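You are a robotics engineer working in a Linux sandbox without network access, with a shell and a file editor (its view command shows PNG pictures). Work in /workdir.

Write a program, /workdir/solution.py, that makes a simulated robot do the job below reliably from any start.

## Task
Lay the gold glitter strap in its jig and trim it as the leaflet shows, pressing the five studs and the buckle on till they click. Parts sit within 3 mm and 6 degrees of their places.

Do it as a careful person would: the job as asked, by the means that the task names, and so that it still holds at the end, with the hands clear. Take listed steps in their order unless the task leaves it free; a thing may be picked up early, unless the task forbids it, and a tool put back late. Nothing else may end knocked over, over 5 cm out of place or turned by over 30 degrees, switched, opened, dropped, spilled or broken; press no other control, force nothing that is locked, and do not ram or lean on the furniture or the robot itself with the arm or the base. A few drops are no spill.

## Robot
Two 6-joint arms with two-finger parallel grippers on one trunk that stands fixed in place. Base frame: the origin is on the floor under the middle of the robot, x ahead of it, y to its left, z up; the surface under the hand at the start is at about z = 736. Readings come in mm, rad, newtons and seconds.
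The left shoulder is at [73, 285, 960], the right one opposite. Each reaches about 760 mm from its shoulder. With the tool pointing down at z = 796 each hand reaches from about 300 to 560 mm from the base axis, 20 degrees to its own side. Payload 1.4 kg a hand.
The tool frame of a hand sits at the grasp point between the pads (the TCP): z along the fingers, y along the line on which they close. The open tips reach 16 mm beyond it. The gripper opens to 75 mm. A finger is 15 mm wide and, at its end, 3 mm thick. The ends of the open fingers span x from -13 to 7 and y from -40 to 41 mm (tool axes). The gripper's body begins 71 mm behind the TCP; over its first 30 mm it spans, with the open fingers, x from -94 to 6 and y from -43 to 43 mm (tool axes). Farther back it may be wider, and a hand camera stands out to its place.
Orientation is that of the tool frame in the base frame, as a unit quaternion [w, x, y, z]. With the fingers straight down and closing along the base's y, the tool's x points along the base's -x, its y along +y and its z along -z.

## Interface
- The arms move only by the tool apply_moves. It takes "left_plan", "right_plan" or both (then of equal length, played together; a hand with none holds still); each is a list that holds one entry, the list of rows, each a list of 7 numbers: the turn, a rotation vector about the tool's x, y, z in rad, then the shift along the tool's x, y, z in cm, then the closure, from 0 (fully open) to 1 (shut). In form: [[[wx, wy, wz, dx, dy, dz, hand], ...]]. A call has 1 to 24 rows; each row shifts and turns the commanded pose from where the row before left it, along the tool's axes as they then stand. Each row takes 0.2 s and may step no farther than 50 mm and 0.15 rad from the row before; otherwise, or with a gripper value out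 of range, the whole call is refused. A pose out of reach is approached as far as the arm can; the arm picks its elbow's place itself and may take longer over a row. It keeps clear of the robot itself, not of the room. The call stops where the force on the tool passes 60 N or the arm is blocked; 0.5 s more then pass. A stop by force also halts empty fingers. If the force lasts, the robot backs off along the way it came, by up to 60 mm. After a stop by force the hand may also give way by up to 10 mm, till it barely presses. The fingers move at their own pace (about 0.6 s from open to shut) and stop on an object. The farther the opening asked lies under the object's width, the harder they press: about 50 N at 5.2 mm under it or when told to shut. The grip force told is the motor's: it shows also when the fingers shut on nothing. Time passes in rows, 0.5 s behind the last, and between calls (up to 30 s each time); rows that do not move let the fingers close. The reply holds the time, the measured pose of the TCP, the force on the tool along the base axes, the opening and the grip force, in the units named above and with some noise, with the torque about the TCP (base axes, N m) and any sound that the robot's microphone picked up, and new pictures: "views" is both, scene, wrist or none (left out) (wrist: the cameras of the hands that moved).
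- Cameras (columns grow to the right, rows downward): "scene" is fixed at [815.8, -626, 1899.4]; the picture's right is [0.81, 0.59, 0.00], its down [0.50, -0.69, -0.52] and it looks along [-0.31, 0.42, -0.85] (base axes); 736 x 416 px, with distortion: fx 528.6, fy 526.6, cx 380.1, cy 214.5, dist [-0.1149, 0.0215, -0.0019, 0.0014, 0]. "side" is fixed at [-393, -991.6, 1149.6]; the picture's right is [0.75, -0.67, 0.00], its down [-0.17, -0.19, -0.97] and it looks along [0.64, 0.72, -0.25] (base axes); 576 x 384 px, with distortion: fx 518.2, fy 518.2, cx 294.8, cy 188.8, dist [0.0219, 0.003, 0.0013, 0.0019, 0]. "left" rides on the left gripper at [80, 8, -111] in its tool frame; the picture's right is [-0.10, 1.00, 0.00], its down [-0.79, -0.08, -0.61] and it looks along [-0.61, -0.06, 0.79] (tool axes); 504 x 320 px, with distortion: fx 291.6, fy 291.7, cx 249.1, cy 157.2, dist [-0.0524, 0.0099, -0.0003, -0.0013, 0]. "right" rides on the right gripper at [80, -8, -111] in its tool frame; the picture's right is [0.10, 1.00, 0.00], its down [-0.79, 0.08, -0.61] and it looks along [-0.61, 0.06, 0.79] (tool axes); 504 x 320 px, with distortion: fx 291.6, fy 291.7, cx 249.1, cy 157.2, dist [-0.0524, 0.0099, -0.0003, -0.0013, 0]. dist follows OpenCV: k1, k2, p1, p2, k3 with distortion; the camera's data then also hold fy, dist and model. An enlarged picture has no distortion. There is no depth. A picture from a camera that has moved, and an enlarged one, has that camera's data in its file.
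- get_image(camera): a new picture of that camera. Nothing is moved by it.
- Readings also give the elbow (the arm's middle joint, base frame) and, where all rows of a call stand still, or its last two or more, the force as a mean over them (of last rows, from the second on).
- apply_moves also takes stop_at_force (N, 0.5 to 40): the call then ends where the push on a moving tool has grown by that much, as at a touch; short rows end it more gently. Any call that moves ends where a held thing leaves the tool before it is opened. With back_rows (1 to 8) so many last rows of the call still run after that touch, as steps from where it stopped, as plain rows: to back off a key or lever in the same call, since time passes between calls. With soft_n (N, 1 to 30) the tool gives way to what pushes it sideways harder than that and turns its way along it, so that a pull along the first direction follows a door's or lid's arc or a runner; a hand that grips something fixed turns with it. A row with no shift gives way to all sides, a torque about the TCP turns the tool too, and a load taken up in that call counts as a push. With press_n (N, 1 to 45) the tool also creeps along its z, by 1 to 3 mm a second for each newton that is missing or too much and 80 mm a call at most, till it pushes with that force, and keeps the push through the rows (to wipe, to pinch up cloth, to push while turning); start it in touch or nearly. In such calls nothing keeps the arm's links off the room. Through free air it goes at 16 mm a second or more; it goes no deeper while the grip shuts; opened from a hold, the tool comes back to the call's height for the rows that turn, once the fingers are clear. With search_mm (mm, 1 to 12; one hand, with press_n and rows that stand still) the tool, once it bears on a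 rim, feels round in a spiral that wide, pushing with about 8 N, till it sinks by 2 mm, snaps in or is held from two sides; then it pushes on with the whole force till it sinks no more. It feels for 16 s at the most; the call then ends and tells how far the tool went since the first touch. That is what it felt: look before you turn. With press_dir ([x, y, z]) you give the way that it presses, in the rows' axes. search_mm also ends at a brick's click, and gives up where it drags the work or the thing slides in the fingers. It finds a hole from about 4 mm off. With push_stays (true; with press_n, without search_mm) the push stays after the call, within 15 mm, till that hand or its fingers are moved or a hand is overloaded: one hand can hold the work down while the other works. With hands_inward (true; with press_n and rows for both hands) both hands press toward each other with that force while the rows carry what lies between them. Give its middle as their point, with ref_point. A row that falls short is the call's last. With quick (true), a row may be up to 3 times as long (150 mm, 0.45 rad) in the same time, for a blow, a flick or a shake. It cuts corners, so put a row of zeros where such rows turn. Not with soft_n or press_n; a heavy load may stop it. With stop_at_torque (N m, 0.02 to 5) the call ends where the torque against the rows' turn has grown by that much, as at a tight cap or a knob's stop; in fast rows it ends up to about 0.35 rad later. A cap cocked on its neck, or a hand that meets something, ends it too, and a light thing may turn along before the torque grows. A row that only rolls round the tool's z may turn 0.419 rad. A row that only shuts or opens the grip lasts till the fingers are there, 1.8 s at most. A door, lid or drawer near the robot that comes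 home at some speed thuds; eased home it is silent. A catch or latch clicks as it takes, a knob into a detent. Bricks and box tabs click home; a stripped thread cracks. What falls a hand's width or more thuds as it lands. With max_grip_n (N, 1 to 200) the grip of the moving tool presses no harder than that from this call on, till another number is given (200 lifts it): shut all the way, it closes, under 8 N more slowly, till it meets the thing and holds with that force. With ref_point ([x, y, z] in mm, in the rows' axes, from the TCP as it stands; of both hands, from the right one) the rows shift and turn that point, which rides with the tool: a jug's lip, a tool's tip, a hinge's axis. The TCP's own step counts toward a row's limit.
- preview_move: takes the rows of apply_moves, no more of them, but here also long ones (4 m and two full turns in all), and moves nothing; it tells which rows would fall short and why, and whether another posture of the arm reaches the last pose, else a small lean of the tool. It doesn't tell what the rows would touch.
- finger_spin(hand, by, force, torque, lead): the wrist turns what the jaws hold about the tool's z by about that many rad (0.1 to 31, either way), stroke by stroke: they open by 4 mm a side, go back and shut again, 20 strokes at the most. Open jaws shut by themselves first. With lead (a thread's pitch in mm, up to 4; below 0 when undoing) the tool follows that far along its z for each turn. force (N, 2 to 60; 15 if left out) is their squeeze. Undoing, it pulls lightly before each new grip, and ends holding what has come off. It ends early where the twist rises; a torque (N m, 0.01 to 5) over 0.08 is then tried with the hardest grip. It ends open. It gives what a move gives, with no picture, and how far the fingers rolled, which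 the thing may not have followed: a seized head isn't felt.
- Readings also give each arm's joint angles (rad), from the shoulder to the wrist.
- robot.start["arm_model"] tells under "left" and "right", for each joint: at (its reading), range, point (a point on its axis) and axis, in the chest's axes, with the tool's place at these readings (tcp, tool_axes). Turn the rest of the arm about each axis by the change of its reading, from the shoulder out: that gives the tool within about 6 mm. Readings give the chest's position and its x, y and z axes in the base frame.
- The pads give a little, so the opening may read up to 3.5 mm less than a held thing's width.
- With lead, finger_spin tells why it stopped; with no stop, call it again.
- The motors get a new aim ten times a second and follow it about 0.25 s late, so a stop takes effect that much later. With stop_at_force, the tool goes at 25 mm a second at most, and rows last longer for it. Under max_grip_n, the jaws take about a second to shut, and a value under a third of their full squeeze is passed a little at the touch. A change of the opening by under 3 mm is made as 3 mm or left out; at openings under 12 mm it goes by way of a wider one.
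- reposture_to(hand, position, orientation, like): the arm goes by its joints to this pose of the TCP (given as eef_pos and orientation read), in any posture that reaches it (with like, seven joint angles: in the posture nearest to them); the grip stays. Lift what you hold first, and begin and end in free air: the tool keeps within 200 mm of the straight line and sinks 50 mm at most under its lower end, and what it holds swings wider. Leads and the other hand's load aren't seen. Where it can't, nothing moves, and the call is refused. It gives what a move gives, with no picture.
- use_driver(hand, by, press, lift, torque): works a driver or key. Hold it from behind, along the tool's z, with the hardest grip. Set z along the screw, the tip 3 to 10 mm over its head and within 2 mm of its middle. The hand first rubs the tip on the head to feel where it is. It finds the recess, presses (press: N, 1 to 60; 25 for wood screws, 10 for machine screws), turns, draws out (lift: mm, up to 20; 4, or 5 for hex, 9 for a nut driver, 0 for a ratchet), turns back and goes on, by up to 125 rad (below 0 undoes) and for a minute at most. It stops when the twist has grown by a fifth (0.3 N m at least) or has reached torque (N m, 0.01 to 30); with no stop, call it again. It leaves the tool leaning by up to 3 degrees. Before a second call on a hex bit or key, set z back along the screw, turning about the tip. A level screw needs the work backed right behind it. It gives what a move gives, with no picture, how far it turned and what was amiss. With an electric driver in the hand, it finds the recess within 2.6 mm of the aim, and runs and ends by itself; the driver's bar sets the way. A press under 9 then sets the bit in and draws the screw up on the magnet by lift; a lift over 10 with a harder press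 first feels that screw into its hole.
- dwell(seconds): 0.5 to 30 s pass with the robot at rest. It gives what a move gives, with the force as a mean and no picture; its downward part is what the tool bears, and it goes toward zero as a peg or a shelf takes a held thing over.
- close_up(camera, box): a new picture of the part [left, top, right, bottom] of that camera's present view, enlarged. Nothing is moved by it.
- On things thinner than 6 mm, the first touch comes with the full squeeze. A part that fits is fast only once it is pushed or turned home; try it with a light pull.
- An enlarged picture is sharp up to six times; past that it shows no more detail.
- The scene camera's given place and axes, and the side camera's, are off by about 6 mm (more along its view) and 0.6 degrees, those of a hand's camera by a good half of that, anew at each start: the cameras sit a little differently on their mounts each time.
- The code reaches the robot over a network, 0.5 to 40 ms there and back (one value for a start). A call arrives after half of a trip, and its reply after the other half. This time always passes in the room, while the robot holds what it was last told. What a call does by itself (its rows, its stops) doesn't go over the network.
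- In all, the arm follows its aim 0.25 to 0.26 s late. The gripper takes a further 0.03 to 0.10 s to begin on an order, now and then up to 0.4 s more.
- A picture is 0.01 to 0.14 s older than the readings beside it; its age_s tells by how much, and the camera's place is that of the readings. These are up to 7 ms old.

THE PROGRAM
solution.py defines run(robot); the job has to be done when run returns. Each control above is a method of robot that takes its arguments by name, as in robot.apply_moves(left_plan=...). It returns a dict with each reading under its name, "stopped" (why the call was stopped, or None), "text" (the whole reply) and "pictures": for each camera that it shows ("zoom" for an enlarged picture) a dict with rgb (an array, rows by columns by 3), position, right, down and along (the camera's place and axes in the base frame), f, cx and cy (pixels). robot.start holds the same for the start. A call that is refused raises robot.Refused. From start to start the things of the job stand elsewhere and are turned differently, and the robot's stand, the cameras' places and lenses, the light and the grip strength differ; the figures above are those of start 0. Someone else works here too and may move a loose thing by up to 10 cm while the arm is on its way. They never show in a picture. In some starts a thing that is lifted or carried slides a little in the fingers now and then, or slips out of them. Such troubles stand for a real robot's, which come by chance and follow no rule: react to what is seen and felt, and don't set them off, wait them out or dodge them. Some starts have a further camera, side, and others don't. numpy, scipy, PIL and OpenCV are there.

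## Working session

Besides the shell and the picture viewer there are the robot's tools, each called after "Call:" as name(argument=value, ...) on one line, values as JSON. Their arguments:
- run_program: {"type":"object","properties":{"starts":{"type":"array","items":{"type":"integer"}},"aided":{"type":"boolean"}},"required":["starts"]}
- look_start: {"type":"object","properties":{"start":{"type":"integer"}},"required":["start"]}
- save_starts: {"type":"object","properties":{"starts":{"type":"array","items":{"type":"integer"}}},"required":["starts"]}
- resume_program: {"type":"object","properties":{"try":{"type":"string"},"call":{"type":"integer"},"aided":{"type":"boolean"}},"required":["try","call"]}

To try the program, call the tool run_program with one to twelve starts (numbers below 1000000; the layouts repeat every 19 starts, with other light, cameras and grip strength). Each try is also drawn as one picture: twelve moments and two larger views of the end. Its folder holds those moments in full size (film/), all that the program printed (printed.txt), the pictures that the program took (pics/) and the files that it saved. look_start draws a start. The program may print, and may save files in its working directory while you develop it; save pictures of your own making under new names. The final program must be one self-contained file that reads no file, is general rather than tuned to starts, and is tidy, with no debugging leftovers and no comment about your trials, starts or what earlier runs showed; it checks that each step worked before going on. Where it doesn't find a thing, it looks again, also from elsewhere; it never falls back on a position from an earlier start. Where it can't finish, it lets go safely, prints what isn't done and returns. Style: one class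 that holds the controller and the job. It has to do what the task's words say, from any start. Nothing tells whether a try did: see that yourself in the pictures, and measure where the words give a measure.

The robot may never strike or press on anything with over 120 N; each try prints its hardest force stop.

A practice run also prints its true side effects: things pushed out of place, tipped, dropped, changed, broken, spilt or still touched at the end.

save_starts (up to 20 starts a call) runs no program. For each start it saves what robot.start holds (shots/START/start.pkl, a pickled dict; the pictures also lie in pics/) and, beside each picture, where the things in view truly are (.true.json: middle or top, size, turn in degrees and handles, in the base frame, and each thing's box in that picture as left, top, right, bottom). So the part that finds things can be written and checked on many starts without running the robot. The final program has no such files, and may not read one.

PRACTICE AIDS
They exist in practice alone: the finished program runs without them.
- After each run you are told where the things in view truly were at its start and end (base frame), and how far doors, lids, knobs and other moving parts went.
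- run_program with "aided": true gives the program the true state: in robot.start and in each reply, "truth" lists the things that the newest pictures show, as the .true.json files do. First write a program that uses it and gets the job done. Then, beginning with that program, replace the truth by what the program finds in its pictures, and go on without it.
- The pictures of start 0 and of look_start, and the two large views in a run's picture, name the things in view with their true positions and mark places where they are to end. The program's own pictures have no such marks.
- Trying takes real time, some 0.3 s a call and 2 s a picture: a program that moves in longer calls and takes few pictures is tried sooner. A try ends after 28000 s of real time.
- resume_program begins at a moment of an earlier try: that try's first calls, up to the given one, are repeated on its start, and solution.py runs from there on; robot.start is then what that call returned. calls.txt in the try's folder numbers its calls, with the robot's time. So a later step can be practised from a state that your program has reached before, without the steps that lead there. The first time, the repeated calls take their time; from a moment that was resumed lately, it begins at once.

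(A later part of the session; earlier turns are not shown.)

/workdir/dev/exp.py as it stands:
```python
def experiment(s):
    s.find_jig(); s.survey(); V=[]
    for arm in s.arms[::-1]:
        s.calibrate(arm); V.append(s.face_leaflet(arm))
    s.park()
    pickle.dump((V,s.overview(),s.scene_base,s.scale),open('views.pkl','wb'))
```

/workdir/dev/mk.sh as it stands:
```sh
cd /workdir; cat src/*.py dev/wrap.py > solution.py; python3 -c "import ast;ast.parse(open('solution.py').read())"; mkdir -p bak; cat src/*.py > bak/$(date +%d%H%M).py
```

```bash
cd /workdir && cat src/h_job.py
```

```text
    # ------------------------------------------------------------ measuring parts

    def views_of(self, arm, part, frame, reach):
        if part is self.strap:
            return self.snap_along(arm, frame, reach)
        return [self.snap(arm, apply(frame, 5 * UP), self.scale * part.kind.radius + reach + 3)]

    def shape_of(self, part, but=None):
        """The shape that a part shows: what is fast on the strap belongs to it, what is loose only hides."""
        fast, loose = [], []
        for trim in self.parts[part.step + 1:]:
            place = trim.place - part.place * (part is not self.strap)
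            if part is self.strap and trim.clicked and trim.seated and trim is not but:
                fast.append((trim.kind.shape, place))
            elif trim.seated and (part is self.strap or not place[:2].any()):
                loose.append(lathe(product([trim.kind.radius + 2], (0.2, trim.kind.height))) + place)
        return joined(part.kind.shape, fast, loose)

    def sight(self, arm, part, frame, reach):
        """Measure a part that should lie within reach of a pose; whether it is there."""
        kind, shape, views = part.kind, self.shape_of(part), self.views_of(arm, part, frame, reach)
        if is_toppled(kind, frame):
            points = apply(frame, self.scale * shape.points)
            frame = pose((*points[:, :2].mean(0), points[:, 2].min()))
        if part is self.strap:
            turns = [np.array(turn) * reach / 600 for turn in product((0, -4, 4), (0, -1, 1), (0, -1, 1, -2, 2))]
            depths, spread = (0, -reach / 2, reach / 2), (reach, reach, reach / 2, 0.1, 0.05, 0.1)
        else:
            turns = [yaw * UP for yaw in ((0,) if kind.round else (0, -0.12, 0.12, -0.25, 0.25, -0.4, 0.4))]
            depths, spread = (0,), (reach, reach, 3, 0.01, 0.01, 0.001 if kind.round else 0.2)
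        ray = unit(frame[:3, 3] - views[0].camera[:3, 3])
        guesses = [pose(depth * ray) @ frame @ pose(turn=turn) for depth in depths for turn in turns]
        fit = locate(views, shape, guesses, self.scale, reach, spread, 0.7 + kind.radius / 150, 5)
        fit = refine(views, shape, fit.frame, self.scale, frame, spread, 0.4 + kind.radius / 300)
        if part is not self.strap and not part.seated:
            other = fit_slanted(views, kind, self.scale, [frame], reach + 2, 0.55 + kind.radius / 150)
            fit = other if other.quality > max(0.35, (1.7 if kind.round else 1.18) * fit.quality) else fit
        if fit.quality < GOOD_FIT * (1.5 if part.seated and part is not self.strap else 1):
            return False
        alike = fit.frame @ like_turns(kind)
        part.frame, part.lost = alike[np.square(alike - part.frame).sum((1, 2)).argmin()], False
        return True

    def sight_load(self, arm):
        """Measure how a hand holds its load, which may have slid or tipped between the fingers."""
        part, kind, shape = arm.load, arm.load.kind, self.shape_of(arm.load)
        views = self.views_of(arm, part, self.hand(arm) @ arm.held, 5)
        tool, grain = views[0].tool, 0.3 + kind.radius / 300
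        part.frame, gripped = tool @ arm.held, tool @ arm.gripped
        yaws = (0,) if kind.round else np.array((0, -1, 1, -2, 2, -3, 3)) * 2 / (kind.radius + 5)
        tips = np.array((0, -1, 1, -2, 2, -3, 3, -4, 4)) * 2 / (kind.radius + 10)
        pivot = tool @ pose(apply(arm.held, self.scale * kind.grip_at + 3 * UP))
        still = [gripped @ pose(turn=yaw * UP) for yaw in yaws]
        moved = [raised(pivot @ pose(turn=(0, tip, 0)) @ inv(pivot) @ guess, -drop)
                 for drop, tip, guess in product(np.arange(0, 0.6 * kind.height, 4), tips, still)]
        fits = []
        for guesses, reach, spread in ((still, 4, (1.5, 1.5, 1.5, 0.015, 0.015)), (moved, 10, (2, 2, 8, 0.15, 0.15))):
            spread = (*spread, 0.001 if kind.round else 0.1)
            frame = locate(views, shape, guesses, self.scale, reach, spread, 1.8 * grain, reach // 2).frame
            fits.append(refine(views, shape, frame, self.scale, gripped, spread, grain))
        slid = fits[1].quality > 1.2 * fits[0].quality
        if fits[int(slid)].quality < GOOD_FIT:
            raise RuntimeError(f"the {part.name} isn't seen in the hand")
        arm.held = inv(tool) @ fits[int(slid)].frame
        if slid:
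            arm.gripped = arm.held

    def sight_seat(self, arm, part):
        """Measure what a part is set on: the jig, or the strap round its post."""
        if part is self.strap:
            support, shape = self.jig, self.jig.kind.shape
            views = self.snap_along(arm, support.known, 10)
        else:
            support, shape = self.strap, self.shape_of(self.strap, part)
            views = [self.snap(arm, apply(support.frame, self.scale * part.place * (1, 1, 0)), 65)]
        for view in views:
            cover(view, self.clouds(part, view.tool @ arm.held if arm.load else self.seat(part)), 1.5)
        spread = (4, 4, 0.8, 0.01, 0.01, 0.015)
        fit = locate(views, shape, [support.frame, support.known], self.scale, 7, spread, 1.0)
        fit = refine(views, shape, fit.frame, self.scale, support.known, spread, 0.6)
        if fit.quality < GOOD_FIT:
            raise RuntimeError(f"the seat of the {part.name} isn't seen")
        support.frame = fit.frame

    def seat(self, part):
        support = self.jig if part is self.strap else self.strap
        return support.frame @ pose(self.scale * part.place, part.yaw * UP)

    def off_seat(self, part, frame):
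        """How far a pose of a part is shifted and turned from its seat."""
        seat, period = self.seat(part), 2 * np.pi / part.kind.symmetry
        yaw = (heading(inv(seat) @ frame) + period / 2) % period - period / 2
        return frame[:3, 3] - seat[:3, 3], 0.0 if part.kind.round else yaw

    # ------------------------------------------------------------ planning

    def grips(self, part):
        """The ways to hold a part. The strap is held by its tall post, or by the stud on that."""
        if part is self.strap:
            stacked = sum(trim.seated for trim in self.parts[1:3]) + self.parts[3].clicked
            part.kind.grip_at[2], width = ((10, 5), (14, 5), (22, 5), (22.3, 15))[stacked]
            part.kind.widths = dict.fromkeys(part.kind.widths, width)
        return grips_on(part.kind, self.scale, part.frame)

    def grip_costs(self, arm, part, frame, opening):
        """The strain of each way to hold a part at a pose, with the fingers opened by so much."""
        grips = self.grips(part)
        costs = np.zeros(grips.tools.shape[:2])
        for width in set(grips.widths):
            tools = frame @ grips.tools[grips.widths == width]
            costs[grips.widths == width] = self.strain(arm, tools.reshape(-1, 4, 4), width + opening, part).reshape(
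                tools.shape[:2])
        return costs + grips.costs[:, None]

    def free_spots(self, part):
        """Poses on the bare table where a part can wait for another grip, or from which a stud falls upright."""
        ends, yaws = (np.linspace(-105, 105, 8), range(0, 360, 30)) if part is self.strap else ([0], [0])
        spots = np.array(level_poses(product(range(-280, 281, 40), range(-140, 101, 30), [0]), yaws))
        centres = spots[:, None, :3, 3] + spots[:, None, :3, 0] * np.c_[ends] + 20 * UP
        room = clearance(self.obstacles(part), centres, min(part.kind.radius, 20), 25, floor=False)
        room = np.minimum(room, centres[..., 1].min(1) - TABLE_TOP[0][1] - 30)
        spots = spots[room >= min(25, np.sort(room)[-12])]
        if is_toppled(part.kind, part.frame):
            slants = [pose(turn=yaw * DEG * UP) @ slanted(part.kind, self.scale, lean(part.frame) - righting * DEG)
                      for yaw, righting in product(range(0, 360, 45), (42, 60))]
            spots = np.vstack(spots[:, None] @ slants)
        return spots

    def plan(self, part):
        """The easiest way to take a part to its seat, or to a spot from where that is easier."""
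        grips, spots = self.grips(part), self.free_spots(part)
        tools = spots[:, None, None] @ grips.tools[:, ::part.kind.symmetry // 12 or 1]
        at_seat = [2 * self.grip_costs(arm, part, self.seat(part), 11).min(1) for arm in self.arms]
        at_spots = [self.strain(arm, tools.reshape(-1, 4, 4)).reshape(tools.shape[:3]).min(2) for arm in self.arms]
        onward = np.hstack([spot + seat for spot, seat in zip(at_spots, at_seat)]).min(1)
        if is_toppled(part.kind, part.frame):
            at_seat, onward = np.full(np.shape(at_seat), np.inf), 0
        onward += 2.3 * 3 ** part.halts + norm(spots[:, :2, 3], axis=1) / 500
        moves = []
        for arm, seat, spot in zip(self.arms, at_seat, at_spots):
            here = self.grip_costs(arm, part, part.frame, 12)
            costs = here.min(1) + np.vstack([seat, 0.3 * spot + onward[:, None]])
            stop, way = np.unravel_index(costs.argmin(), costs.shape)
            moves.append(Record(cost=costs.min(), arm=arm, tool=grips.tools[way, here[way].argmin()],
                                width=grips.widths[way], halt=spots[stop - 1] if stop else None))
        move = min(moves, key=lambda move: move.cost)
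        if np.isinf(move.cost):
            self.rule_out(part, part.frame)
            raise RuntimeError(f"the {part.name} is out of reach")
        return move

    def plan_in_place(self, part, frame):
        """The easiest grip on a part at a pose, if it may be with the arm that is at work."""
        grips = self.grips(part)
        costs = np.array([self.grip_costs(arm, part, frame, 10) + 1.5 * arm.parked for arm in self.arms])
        side, way, turn = np.unravel_index(costs.argmin(), costs.shape)
        return Record(arm=self.arms[side], tool=grips.tools[way, turn], width=grips.widths[way])

    def easiest(self, arm, frames):
        """The strain of the easiest way to bring the load to any of these poses, and the load's pose for it."""
        frames = (frames[:, None] @ like_turns(arm.load.kind)).reshape(-1, 4, 4)
        costs = self.strain(arm, frames @ inv(arm.held), self.gap(arm) + 12, arm.load) + 10 * lean(frames)
        return costs.min(), frames[costs.argmin()]

    # ------------------------------------------------------------ handling parts

    def fetch(self, part):
        """Go to a loose part and lift it; if it lies otherwise than thought, only note how it lies."""
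        move, planned = self.plan(part), part.frame
        arm = move.arm
        arm.gap = OPEN
        try:
            self.travel(arm, raised(planned @ move.tool, LIFT))
        except RuntimeError:
            if part.troubles > 1:
                self.confirm(arm, part)
            raise
        self.confirm(arm, part)
        if not part.lost and apart(planned, part.frame) < 18:
            self.grasp(move, part)
            part.halt = move.halt
            self.lift(arm)

    def grasp(self, move, part):
        arm, planned = move.arm, part.frame
        arm.gap = min(move.width + 14, OPEN)
        for height, within, reach in ((28 if part is self.strap else 18, 2, 8), (4, 1.5, 4)):
            self.settle(arm, raised(part.frame @ move.tool, height), within)
            if not self.sight(arm, part, part.frame, reach) or apart(planned, part.frame) > 18:
                raise RuntimeError(f"the {part.name} isn't under the fingers")
            self.settle(arm, raised(part.frame @ move.tool, height), 2.5)
        self.settle(arm, part.frame @ move.tool, 1.2)
        self.set_gap(arm, 0)
        if not max(2.0, move.width - 5) < self.gap(arm) < move.width + 2:
            raise RuntimeError(f"the fingers missed the {part.name}")
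        held = inv(self.hand(arm)) @ part.frame
        arm.load, arm.troubles = part, 0
        arm.gripped = arm.held = pose((0, -apply(held, self.scale * part.kind.grip_at)[1], 0)) @ held

    def release(self, arm):
        """Open the fingers as far as their neighbours allow, and lift the hand."""
        part, hand, arm.load = arm.load, self.hand(arm), None
        if part:
            part.frame = hand @ arm.held
        gaps = self.gap(arm) + np.array([8, 11, 15, 20])
        self.set_gap(arm, min(gaps, key=lambda gap: self.strain(arm, raised(hand, 3)[None], gap, part)[0] - gap / 6))
        self.lift(arm)

    def set_down(self, arm, spots):
        """Leave the load on the table. A stud that was toppled has to be sought anew, by its colour."""
        part, toppled = arm.load, is_toppled(arm.load.kind, arm.load.frame)
        cost, frame = self.easiest(arm, spots)
        if np.isinf(cost):
            raise RuntimeError(f"there is no place to leave the {part.name}")
        self.travel(arm, raised(frame @ inv(arm.held), LIFT))
        self.settle(arm, raised(frame @ inv(arm.held), 18), 2.5)
        self.lower(arm, 24)
        self.release(arm)
        part.lost, part.halts = toppled, part.halts + (not toppled)

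    def deliver(self, arm, part):
        """Bring the load to its halt or, if this grip allows it, into its seat."""
        self.sight_load(arm)
        halt, part.halt = part.halt, None
        cost, frame = self.easiest(arm, (self.seat(part) if halt is None else halt)[None])
        if cost > 8 * 2 ** part.halts or is_toppled(part.kind, part.frame):
            return self.set_down(arm, self.free_spots(part))
        if halt is not None:
            return self.set_down(arm, halt[None])
        self.travel(arm, raised(frame @ inv(arm.held), LIFT))
        self.engage(arm, part, inv(self.seat(part)) @ frame)
        part.seated, self.strap.checked = True, False
        if part.clicks:
            self.press(arm, part, arm.held[:3, 3])
        else:
            self.bed_in(arm, part)
        self.release(arm)

    def engage(self, arm, part, turn):
        """Dab the load lightly on its seat, correcting by what the camera sees, until it sinks in."""
        top = self.scale * part.slide
        for height, within in ((top + 10, 2.5), (top + 4, 1.5)):
            self.settle(arm, raised(self.seat(part) @ turn @ inv(arm.held), height), within)
            self.sight_load(arm)
            self.sight_seat(arm, part)
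        touch = raised(self.seat(part) @ turn, top)
        self.settle(arm, raised(touch @ inv(arm.held), 3), 1.2)
        lead = arm.aim - self.joints(arm)
        depth, force = (6, 0.6) if top > 10 else (3, 3)  # a push would drag a part aside that slides far
        path = [self.solve(arm, raised(touch @ inv(arm.held), height)) + lead for height in (13, 13, 7, 3, 0, -depth)]
        path = np.array(path + [self.push(arm, path[-1], force * way, arm.held[:3, 3])
                                for way in (-UP, *circle(1 / 3, -1, count=6), -UP)])
        aims = [np.zeros(3)] * 4 + [*circle(1.2, 0, count=4), *circle(2.2, 0, count=6)]
        for attempt, aim in enumerate(aims):
            self.send(arm, path if attempt else path[3:])
            self.sight_seat(arm, part)
            hand = self.hand(arm)
            shift, yaw = self.off_seat(part, hand @ arm.held)
            if part.clicked or norm(shift[:2]) + abs(yaw) * part.span < 2.5 and shift[2] < top - 2.3:
                return
            ray = (hand @ arm.held - hand @ arm.mount)[:3, 3]
            shift = shift + ray * np.clip(top - shift[2], -2, 2) / ray[2]
            path += self.wrist_step(arm, 0.7 * (aim - shift), -0.7 * yaw)
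        raise RuntimeError(f"the {part.name} doesn't go into its seat")

    def bed_in(self, arm, part):
        """Push the strap or a ring gently down into its seat, and turn it straight."""
        self.lower(arm, max(0, self.off_seat(part, self.hand(arm) @ arm.held)[0][2]) + 3)
        for _ in range(5):
            self.sight_load(arm)
            self.sight_seat(arm, part)
            yaw = self.off_seat(part, self.hand(arm) @ arm.held)[1]
            if abs(yaw) < 1.5 * DEG:
                break
            self.send(arm, [arm.aim + self.wrist_step(arm, (0, 0), -yaw)])
        self.bear_down(arm, 2.5)

    def press(self, arm, part, point):
        """Bear down on a part, as straight as the arm can and ever harder, till it clicks; then ease off."""
        joints = self.joints(arm)
        way = min(np.vstack([circle(slant, -1) for slant in (0, 0.06, 0.12, 0.18, 0.24)]),
                  key=lambda way: max(1.05, effort(arm.side, joints, self.push(arm, joints, 52 * way, point))))
        for force in (12, 22, 31, 38, 44, 49, 54, 57):
            if part.clicked or self.force(arm) > 48:
                break
            aim, now = self.push(arm, joints, force * way, point), self.joints(arm)
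            self.send(arm, np.linspace(arm.aim, now + (aim - now) / max(1, effort(arm.side, now, aim)), 3)[1:])
        self.bear_down(arm, 0.4 * self.force(arm))
        self.bear_down(arm, 5)

    def press_on_top(self, part):
        """Press a part that stands on its posts home with the tips of the nearly shut fingers."""
        height = self.scale * (part.kind.height - part.kind.grip_at[2]) + 2.5
        move = self.plan_in_place(part, raised(self.seat(part), height))
        arm = move.arm
        arm.gap = 2
        self.travel(arm, raised(self.seat(part) @ move.tool, LIFT))
        for lift, within in ((14, 2.5), (5, 1.5)):
            self.settle(arm, raised(self.seat(part) @ move.tool, height + lift), within)
            self.sight_seat(arm, part)
        self.settle(arm, raised(self.seat(part) @ move.tool, height + 3), 1.2)
        self.lower(arm, 7)
        self.press(arm, part, apply(inv(self.hand(arm)) @ self.seat(part), height * UP))
        if not part.clicked:
            raise RuntimeError(f"the {part.name} doesn't click")
        self.lift(arm)

    def overlook(self):
        """Bring a hand to where its camera sees the whole jig from one side; that arm."""
        ways = np.array(list(product(range(50, 131, 10), (-15, 0, 15, 30)))) * DEG
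        tools = np.array([hand_pose((0, 0, BED), yaw, tilt) @ pose(-85 * UP) for yaw, tilt in ways])
        costs = np.array([self.strain(arm, tools, OPEN) + 5 * np.cos(ways[:, 0]) ** 2 + 3 * arm.parked
                          for arm in self.arms])
        side, way = np.unravel_index(costs.argmin(), costs.shape)
        arm = self.arms[side]
        if apart(self.hand(arm), tools[way]) > 22:
            arm.gap = OPEN
            self.travel(arm, tools[way])
        return arm

    def inspect(self, part):
        """Look whether a part sits as it should; if it doesn't, see to it."""
        arm = self.overlook()
        self.sight_seat(arm, part)
        part.lost = not any(self.sight(arm, part, self.seat(part), reach) for reach in (8, 15))
        shift, yaw = self.off_seat(part, part.frame)
        if part is self.strap:
            ends = np.outer((-1, 1), (part.span, 0, 0))
            part.seated = np.abs(apply(part.frame, ends) - apply(self.seat(part), ends)).max() < 2.5
        else:
            part.seated = norm(shift[:2]) < 4 and shift[2] < 6
        if part.lost or not part.seated:
            part.seated = part.clicked = False
        elif part.clicks and not part.clicked:
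            self.strap.checked = False
            self.press_on_top(part)
        elif not part.clicks and abs(yaw) > 4 * DEG:
            self.strap.checked = False
            move = self.plan_in_place(part, part.frame)
            self.travel(move.arm, raised(part.frame @ move.tool, LIFT))
            self.grasp(move, part)
            self.bed_in(move.arm, part)
            self.release(move.arm)
        else:
            part.checked, part.turns = True, 0
            part.known = pose(part.frame[:3, 3], heading(part.frame) * UP)

    # ------------------------------------------------------------ the job

    def prepare(self):
        """Find the jig, calibrate the arms on it, and note what stands and lies round it."""
        self.find_jig()
        hand_views = []
        self.note_parts(self.survey(hand_views), [self.strap])
        for arm in self.arms[::-1]:
            self.calibrate(arm)
            hand_views.append(self.face_leaflet(arm))
        self.note_parts(self.survey(hand_views), self.parts)

    def advance(self, part):
        """Do the next thing that a part needs. Once the strap is off the table, all that is missing is sought."""
        arm = next((arm for arm in self.arms if arm.load), None)
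        missing = [other for other in self.parts if other.lost and (other is part or part.step and not other.sought)]
        if arm and (arm.load is not part or arm.troubles > 1):
            self.set_down(arm, self.free_spots(arm.load))
        elif arm:
            self.deliver(arm, part)
        elif part.seated:
            self.inspect(part)
        elif missing:
            self.find(missing[0])
        else:
            self.fetch(part)

    def back_off(self):
        """After a trouble: stop pushing, feel whether the load is still there, and draw the hand up."""
        for arm in self.arms:
            if not arm.parked:
                arm.troubles += 1
                self.ill_poses.append(self.hand(arm))
                self.send(arm, [self.joints(arm)] * 4)
                if arm.load and self.gap(arm) < 2:
                    arm.load.seated, arm.load = True, None  # it may have fallen into its seat: look there first
                if arm.gap == 0 and (not arm.load or arm.load.seated):
                    self.release(arm)
                elif self.hand(arm)[2, 3] < 2 * LIFT:
                    self.lift(arm)
                self.renew_aim(arm)

    def complete(self):
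        """Go through all parts in their order, till each is seen to sit right; whether that took only looks."""
        for part in self.parts:
            part.checked = False
        steps, troubled = 0, False
        while part := next((part for part in self.parts if not part.checked), None):
            steps, part.turns = steps + 1, part.turns + 1
            if part.troubles > 11 or part.turns > 60:
                raise RuntimeError(f"the {part.name} can't be set")
            try:
                if troubled:
                    self.back_off()
                troubled = False
                self.advance(part)
            except RuntimeError as trouble:
                print(f"Trouble with the {part.name}: {trouble}")
                part.troubles += 1
                troubled, self.strap.checked = True, False
        return steps == len(self.parts)

    def withdraw(self):
        """Leave what is held on the table and take the hands away."""
        for _ in range(4):
            with suppress(RuntimeError, self.robot.Refused):
                self.back_off()
                for arm in self.arms:
                    if arm.load:
                        self.set_down(arm, self.free_spots(arm.load))
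                return self.park()

    def work(self):
        try:
            self.prepare()
            if not any(self.complete() for _ in range(7)):  # work on one part may disturb those before it
                raise RuntimeError("no look finds all parts right at once")
            print("Done: the strap lies in its jig with all its trims on.")
        except Exception as trouble:
            print(f"Stopped: {trouble}. Not done:", ", ".join(part.name for part in self.parts if not part.checked))
        finally:
            self.withdraw()


def run(robot):
    StrapTrimmer(robot).work()
```

```bash
cd /workdir && ls dev/inject dev/fresh 2>&1; sh dev/mk.sh && awk 'length>120' src/*.py; cat dev/wrap.py; cat dev/hooks.py
```

```text
ls: cannot access 'dev/inject': No such file or directory
ls: cannot access 'dev/fresh': No such file or directory

# ======== dev wrapper
import pickle,time as _t,traceback
np.set_printoptions(precision=2,suppress=True,linewidth=200)
class Tap:
    def __init__(s,r): s.r=r; s.start=r.start; s.Refused=r.Refused; s.log=[]; s.truth=r.start.get('truth')
    def __getattr__(s,n):
        def f(**kw):
            o=getattr(s.r,n)(**kw); s.truth=o.get('truth') or s.truth
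            e=dict(o); e['pictures']={k:{a:b for a,b in p.items() if a!='rgb'} for k,p in (o.get('pictures') or {}).items()}
            s.log.append((n,kw,e)); return o
        return f
exec(open('/workdir/dev/hooks.py').read())
def run(robot):
    open('hooks.py','w').write(open('/workdir/dev/hooks'+'.py').read())
    tap=Tap(robot); resumed=robot.start.get('time_s',1)>0
    if resumed:
        exp=open('/workdir/dev/exp.py').read(); open('exp.py','w').write(exp)
        q=open('/workdir/dev/queue.txt').read().split(); open('/workdir/dev/queue.txt','w').write(' '.join(q[1:] or q)); print(q[0])
        tap.start,state=pickle.load(open(f'/workdir/dev/states/{q[0]}.pkl','rb'))
    job=Dev(tap)
    try:
        if resumed: vars(job).update(state); exec(exp,globals()); experiment(job)
        elif __import__('os').path.exists('/workdir/dev/fresh'): exec(open('/workdir/dev/exp.py').read(),globals()); experiment(job)
        else: job.work()
    except Exception: print(traceback.format_exc()[-400:])
    finally:
        pickle.dump((tap.start,tap.log),open('log.pkl','wb')); job.finish()
TR=[]; FITS=[]; _refine=refine; CUR=Record(job=None,recent=[])
def say(*a):
    j=CUR.job; TR.append(f'{len(j.robot.log)} '+' '.join(' '.join(f'{x:.2f}' if isinstance(x,float) else str(x) for x in a).split()))
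    if not getattr(CUR,'replay',0): open('trace.txt','a').write(TR[-1]+'\n')
def refine(views,shape,frame,scale,prior,spread,grain):
    f=_refine(views,shape,frame,scale,prior,spread,grain); CUR.last=Record(views=views,shape=shape,fit=f,scale=scale,prior=prior,spread=spread,grain=grain); CUR.recent=CUR.recent[-30:]+[CUR.last]; return f
def keep(tag,l=None):
    l=l or CUR.last; l.tag=f'{len(CUR.job.robot.log)} {tag} {l.fit.quality:.2f}'
    if getattr(CUR,'replay',0) and (CUR.replay==1 or len(CUR.job.robot.log) in CUR.replay): l.views=[Record(**{**vars(v),'cover':v.cover.copy()}) for v in l.views]; FITS.append(l)
    return l
def tw(a,b): return twist_between(a,b)*[1,1,1,57.3,57.3,57.3]
class Dev(StrapTrimmer):
    def __init__(s,r): CUR.job=s; s.verbose=False; s.t0=_t.time(); s.brief=[]; s.pecking=0; super().__init__(r)
    def verdict(s):
        T=[t for _,_,o in s.robot.log for t in o.get('truth') or []]; last=lambda w:[t for t in T if w in t['name']][-1]
        if not T: return ''
        y=last('glitter')['yaw']; lf=[t for t in T if 'leaf' in t['name']]; st=last('glitter')
        F=inv(pose(st['centre'],y*DEG*UP))@pose(lf[0]['centre'],lf[0]['yaw']*DEG*UP); e=(s.leaflet[0].mean(0)-apply(F,(0,-19,0)))[:2].round()
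        return f"yaws {[(last(w)['yaw']-y+o+p/2)%p-p/2 for w,o,p in (('large',0,60),('small',30,60),('buckle',0,180))]} leaf err {e} moved {np.ptp([t['centre'] for t in lf],axis=0).max()}"
    def finish(s): print(' '.join(s.brief),s.verdict(),'| real',round(_t.time()-s.t0),'cpu',round(_t.process_time()))
    def fitline(s,tag,l=None,*x):
        l=keep(tag,l); say(' ',tag,'q',float(l.fit.quality),tw(l.prior,l.fit.frame).round(1),'sd',round(float(np.sqrt(np.diag(l.fit.doubt))[:3].max()),1),*x)
    def sight_jig(s,arm): super().sight_jig(arm); s.jq=getattr(s,'jq',[])+[f'{len(s.robot.log)}:{keep("jig").fit.quality:.2f}']
    def prepare(s): super().prepare(); say('JIG',float(s.scale),'leaf',s.leaflet[0].mean(0).round(),round(np.ptp(s.leaflet[0][:,2])),'missing',[p.name for p in s.parts if p.lost])
    def calibrate(s,arm):
        super().calibrate(arm); say('CAL',arm.name,'scale',f'{s.scale:.4f}','off',(arm.offsets/DEG).round(1),'mount',tw(arm.told_mount,arm.mount).round(1),*s.jq); s.jq=[]
    def sight(s,arm,part,*a):
        CUR.recent=[]; o=super().sight(arm,part,*a); l=min(CUR.recent,key=lambda l:norm(l.fit.frame[:3,3]-part.frame[:3,3])) if o else max(CUR.recent,key=lambda l:l.fit.quality); l.prior=a[0]; s.fitline("see",l,*([] if o else ["NO"])); return o
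    def sight_load(s,arm,*a):
        g=arm.gripped
        try: return super().sight_load(arm,*a)
        finally:
            L=[l for l in CUR.recent if l.grain==CUR.last.grain][-2:]; k=int(g is not arm.gripped)
            s.fitline('load',L[k],'alt',float(L[1-k].fit.quality),*(['SLID',tw(g,arm.gripped).round(1)] if k else []))
            if k: s.brief.append('slid')
    def sight_seat(s,arm,part):
        try: return super().sight_seat(arm,part)
        finally:
            if arm.load: sh,yaw=s.off_seat(part,s.hand(arm)@arm.held); s.fitline('seat',None,'OFF',sh.round(1),round(yaw/DEG,1),s.true_rel(part),'F',s.reading[arm.name+'_ft_force'][2]); s.pecking+=1
            else: s.fitline('seat',None,s.true_rel(part))
    def plan(s,part):
        m=super().plan(part); say('PLAN',part.name,m.arm.name,float(m.cost),'tilt',round(np.arcsin(-m.tool[2,0])/DEG),'at',part.frame[:3,3].round(),round(lean(part.frame)/DEG),'halt',None if m.halt is None else m.halt[:2,3],'t',s.reading['time_s']); s.brief.append(f'[{part.step}{m.arm.name[0]}'+'T'*int(is_toppled(part.kind,part.frame))); return m
    def find(s,part): say('FIND',part.name); s.brief.append('FIND'); super().find(part)
    def settle(s,arm,goal,within,*a):
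        n=len(s.robot.log); super().settle(arm,goal,within,*a)
        if within<1.3 or len(s.robot.log)-n>7: say('  settle',len(s.robot.log)-n,tw(goal,s.hand(arm)).round(1))
    def set_gap(s,arm,gap):
        super().set_gap(arm,gap)
        if not gap: say('  gap',s.gap(arm),s.reading[arm.name+'_grasp_force'])
    def listen(s,r):
        if r.get('heard') or r.get('stopped'): say('HEARD',r.get('heard'),r.get('stopped')); s.brief.append(str(r.get('heard') or 'STOP'))
        return super().listen(r)
    def send(s,arm,path):
        super().send(arm,path)
        if s.verbose: say('    ',tw(s.verbose[0],s.hand(arm)).round(1),s.reading[arm.name+'_ft_force'],s.gap(arm))
    def true_rel(s,part):
        T=s.robot.truth
        if not T or part is s.strap: return ''
        st=[t for t in T if 'glitter' in t['name']]
        if not st: return ''
        F=pose(st[0]['centre'],st[0]['yaw']*DEG*UP)@pose((0,0,-13.75*s.scale))
        R=[(apply(inv(F),np.array(t['centre'])-t['size'][2]/2*UP)-s.scale*part.place,t['tilt']) for t in T if part.name.split()[-2:][0] in t['name'] or part.name.split()[0] in t['name']]
        if not R: return ''
        r=min(R,key=lambda r:norm(r[0])); return f'true {r[0].round(1)} {r[1]}'
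    def engage(s,arm,part,turn):
        s.inject(arm,'jig'); s.pecking=-2; H=s.hand(arm); say('ENGAGE q',s.joints(arm).round(2),'yaw',round(np.arctan2(-H[1,0],-H[0,0])/DEG))
        try: return super().engage(arm,part,turn)
        finally: s.brief.append(f'p{s.pecking}')
    def press(s,arm,part,point):
        s.verbose=[s.hand(arm)]; n=len(s.robot.log); say('PRESS','grip' if arm.load else 'top')
        try: return super().press(arm,part,point)
        finally: s.verbose=False; s.brief.append(('F' if arm.load else 'TOP')+str(round(max(o[arm.name+'_ft_force'][2] for _,_,o in s.robot.log[n:]))) if not getattr(CUR,'replay',0) else '')
    def inspect(s,part):
        say('INSPECT',part.name); super().inspect(part); o=part.checked
        sh,yaw=s.off_seat(part,part.frame); say('  ->',part.step,o,sh.round(1),round(yaw/DEG,1))
        if not o: s.brief.append(f'BAD{part.step}')
        return o
    def inject(s,arm,where):
        import os
        if not os.path.exists('/workdir/dev/inject') and not getattr(CUR,'inject',0): return
        if not hasattr(s,'todo'):
            rng=np.random.default_rng(int(s.robot.start['left_eef_pos'][0]*10+s.robot.start['right_eef_pos'][2]*1000)); s.todo={int(k):rng.choice(['mid','jig']) for k in rng.permutation(9)[:4]}
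        if arm.load and s.todo.get(arm.load.step)==where:
            del s.todo[arm.load.step]; say('DROP',where); s.brief.append('DROP'+where); g=1-(s.gap(arm)+6)/75
            s.reading=s.robot.apply_moves(**{arm.name+'_plan':[[[0]*6+[g]]*3+[[0]*6+[1]]*3]})
    def deliver(s,arm,part):
        if part.halt is None and getattr(s,'todo',{}).get(part.step)=='mid':
            H=s.hand(arm); s.send(arm,[s.solve(arm,pose(-H[:3,3]*(.4,.4,-.2))@H)])
        s.inject(arm,'mid'); super().deliver(arm,part)
    def back_off(s): say('BACKOFF'); s.brief.append('BACK'); super().back_off()
_print=print
def print(*a,**k):
    if CUR.job and str(a[0]).startswith(('Trouble','Stopped')): say(*a)
    _print(*a,**k)
```

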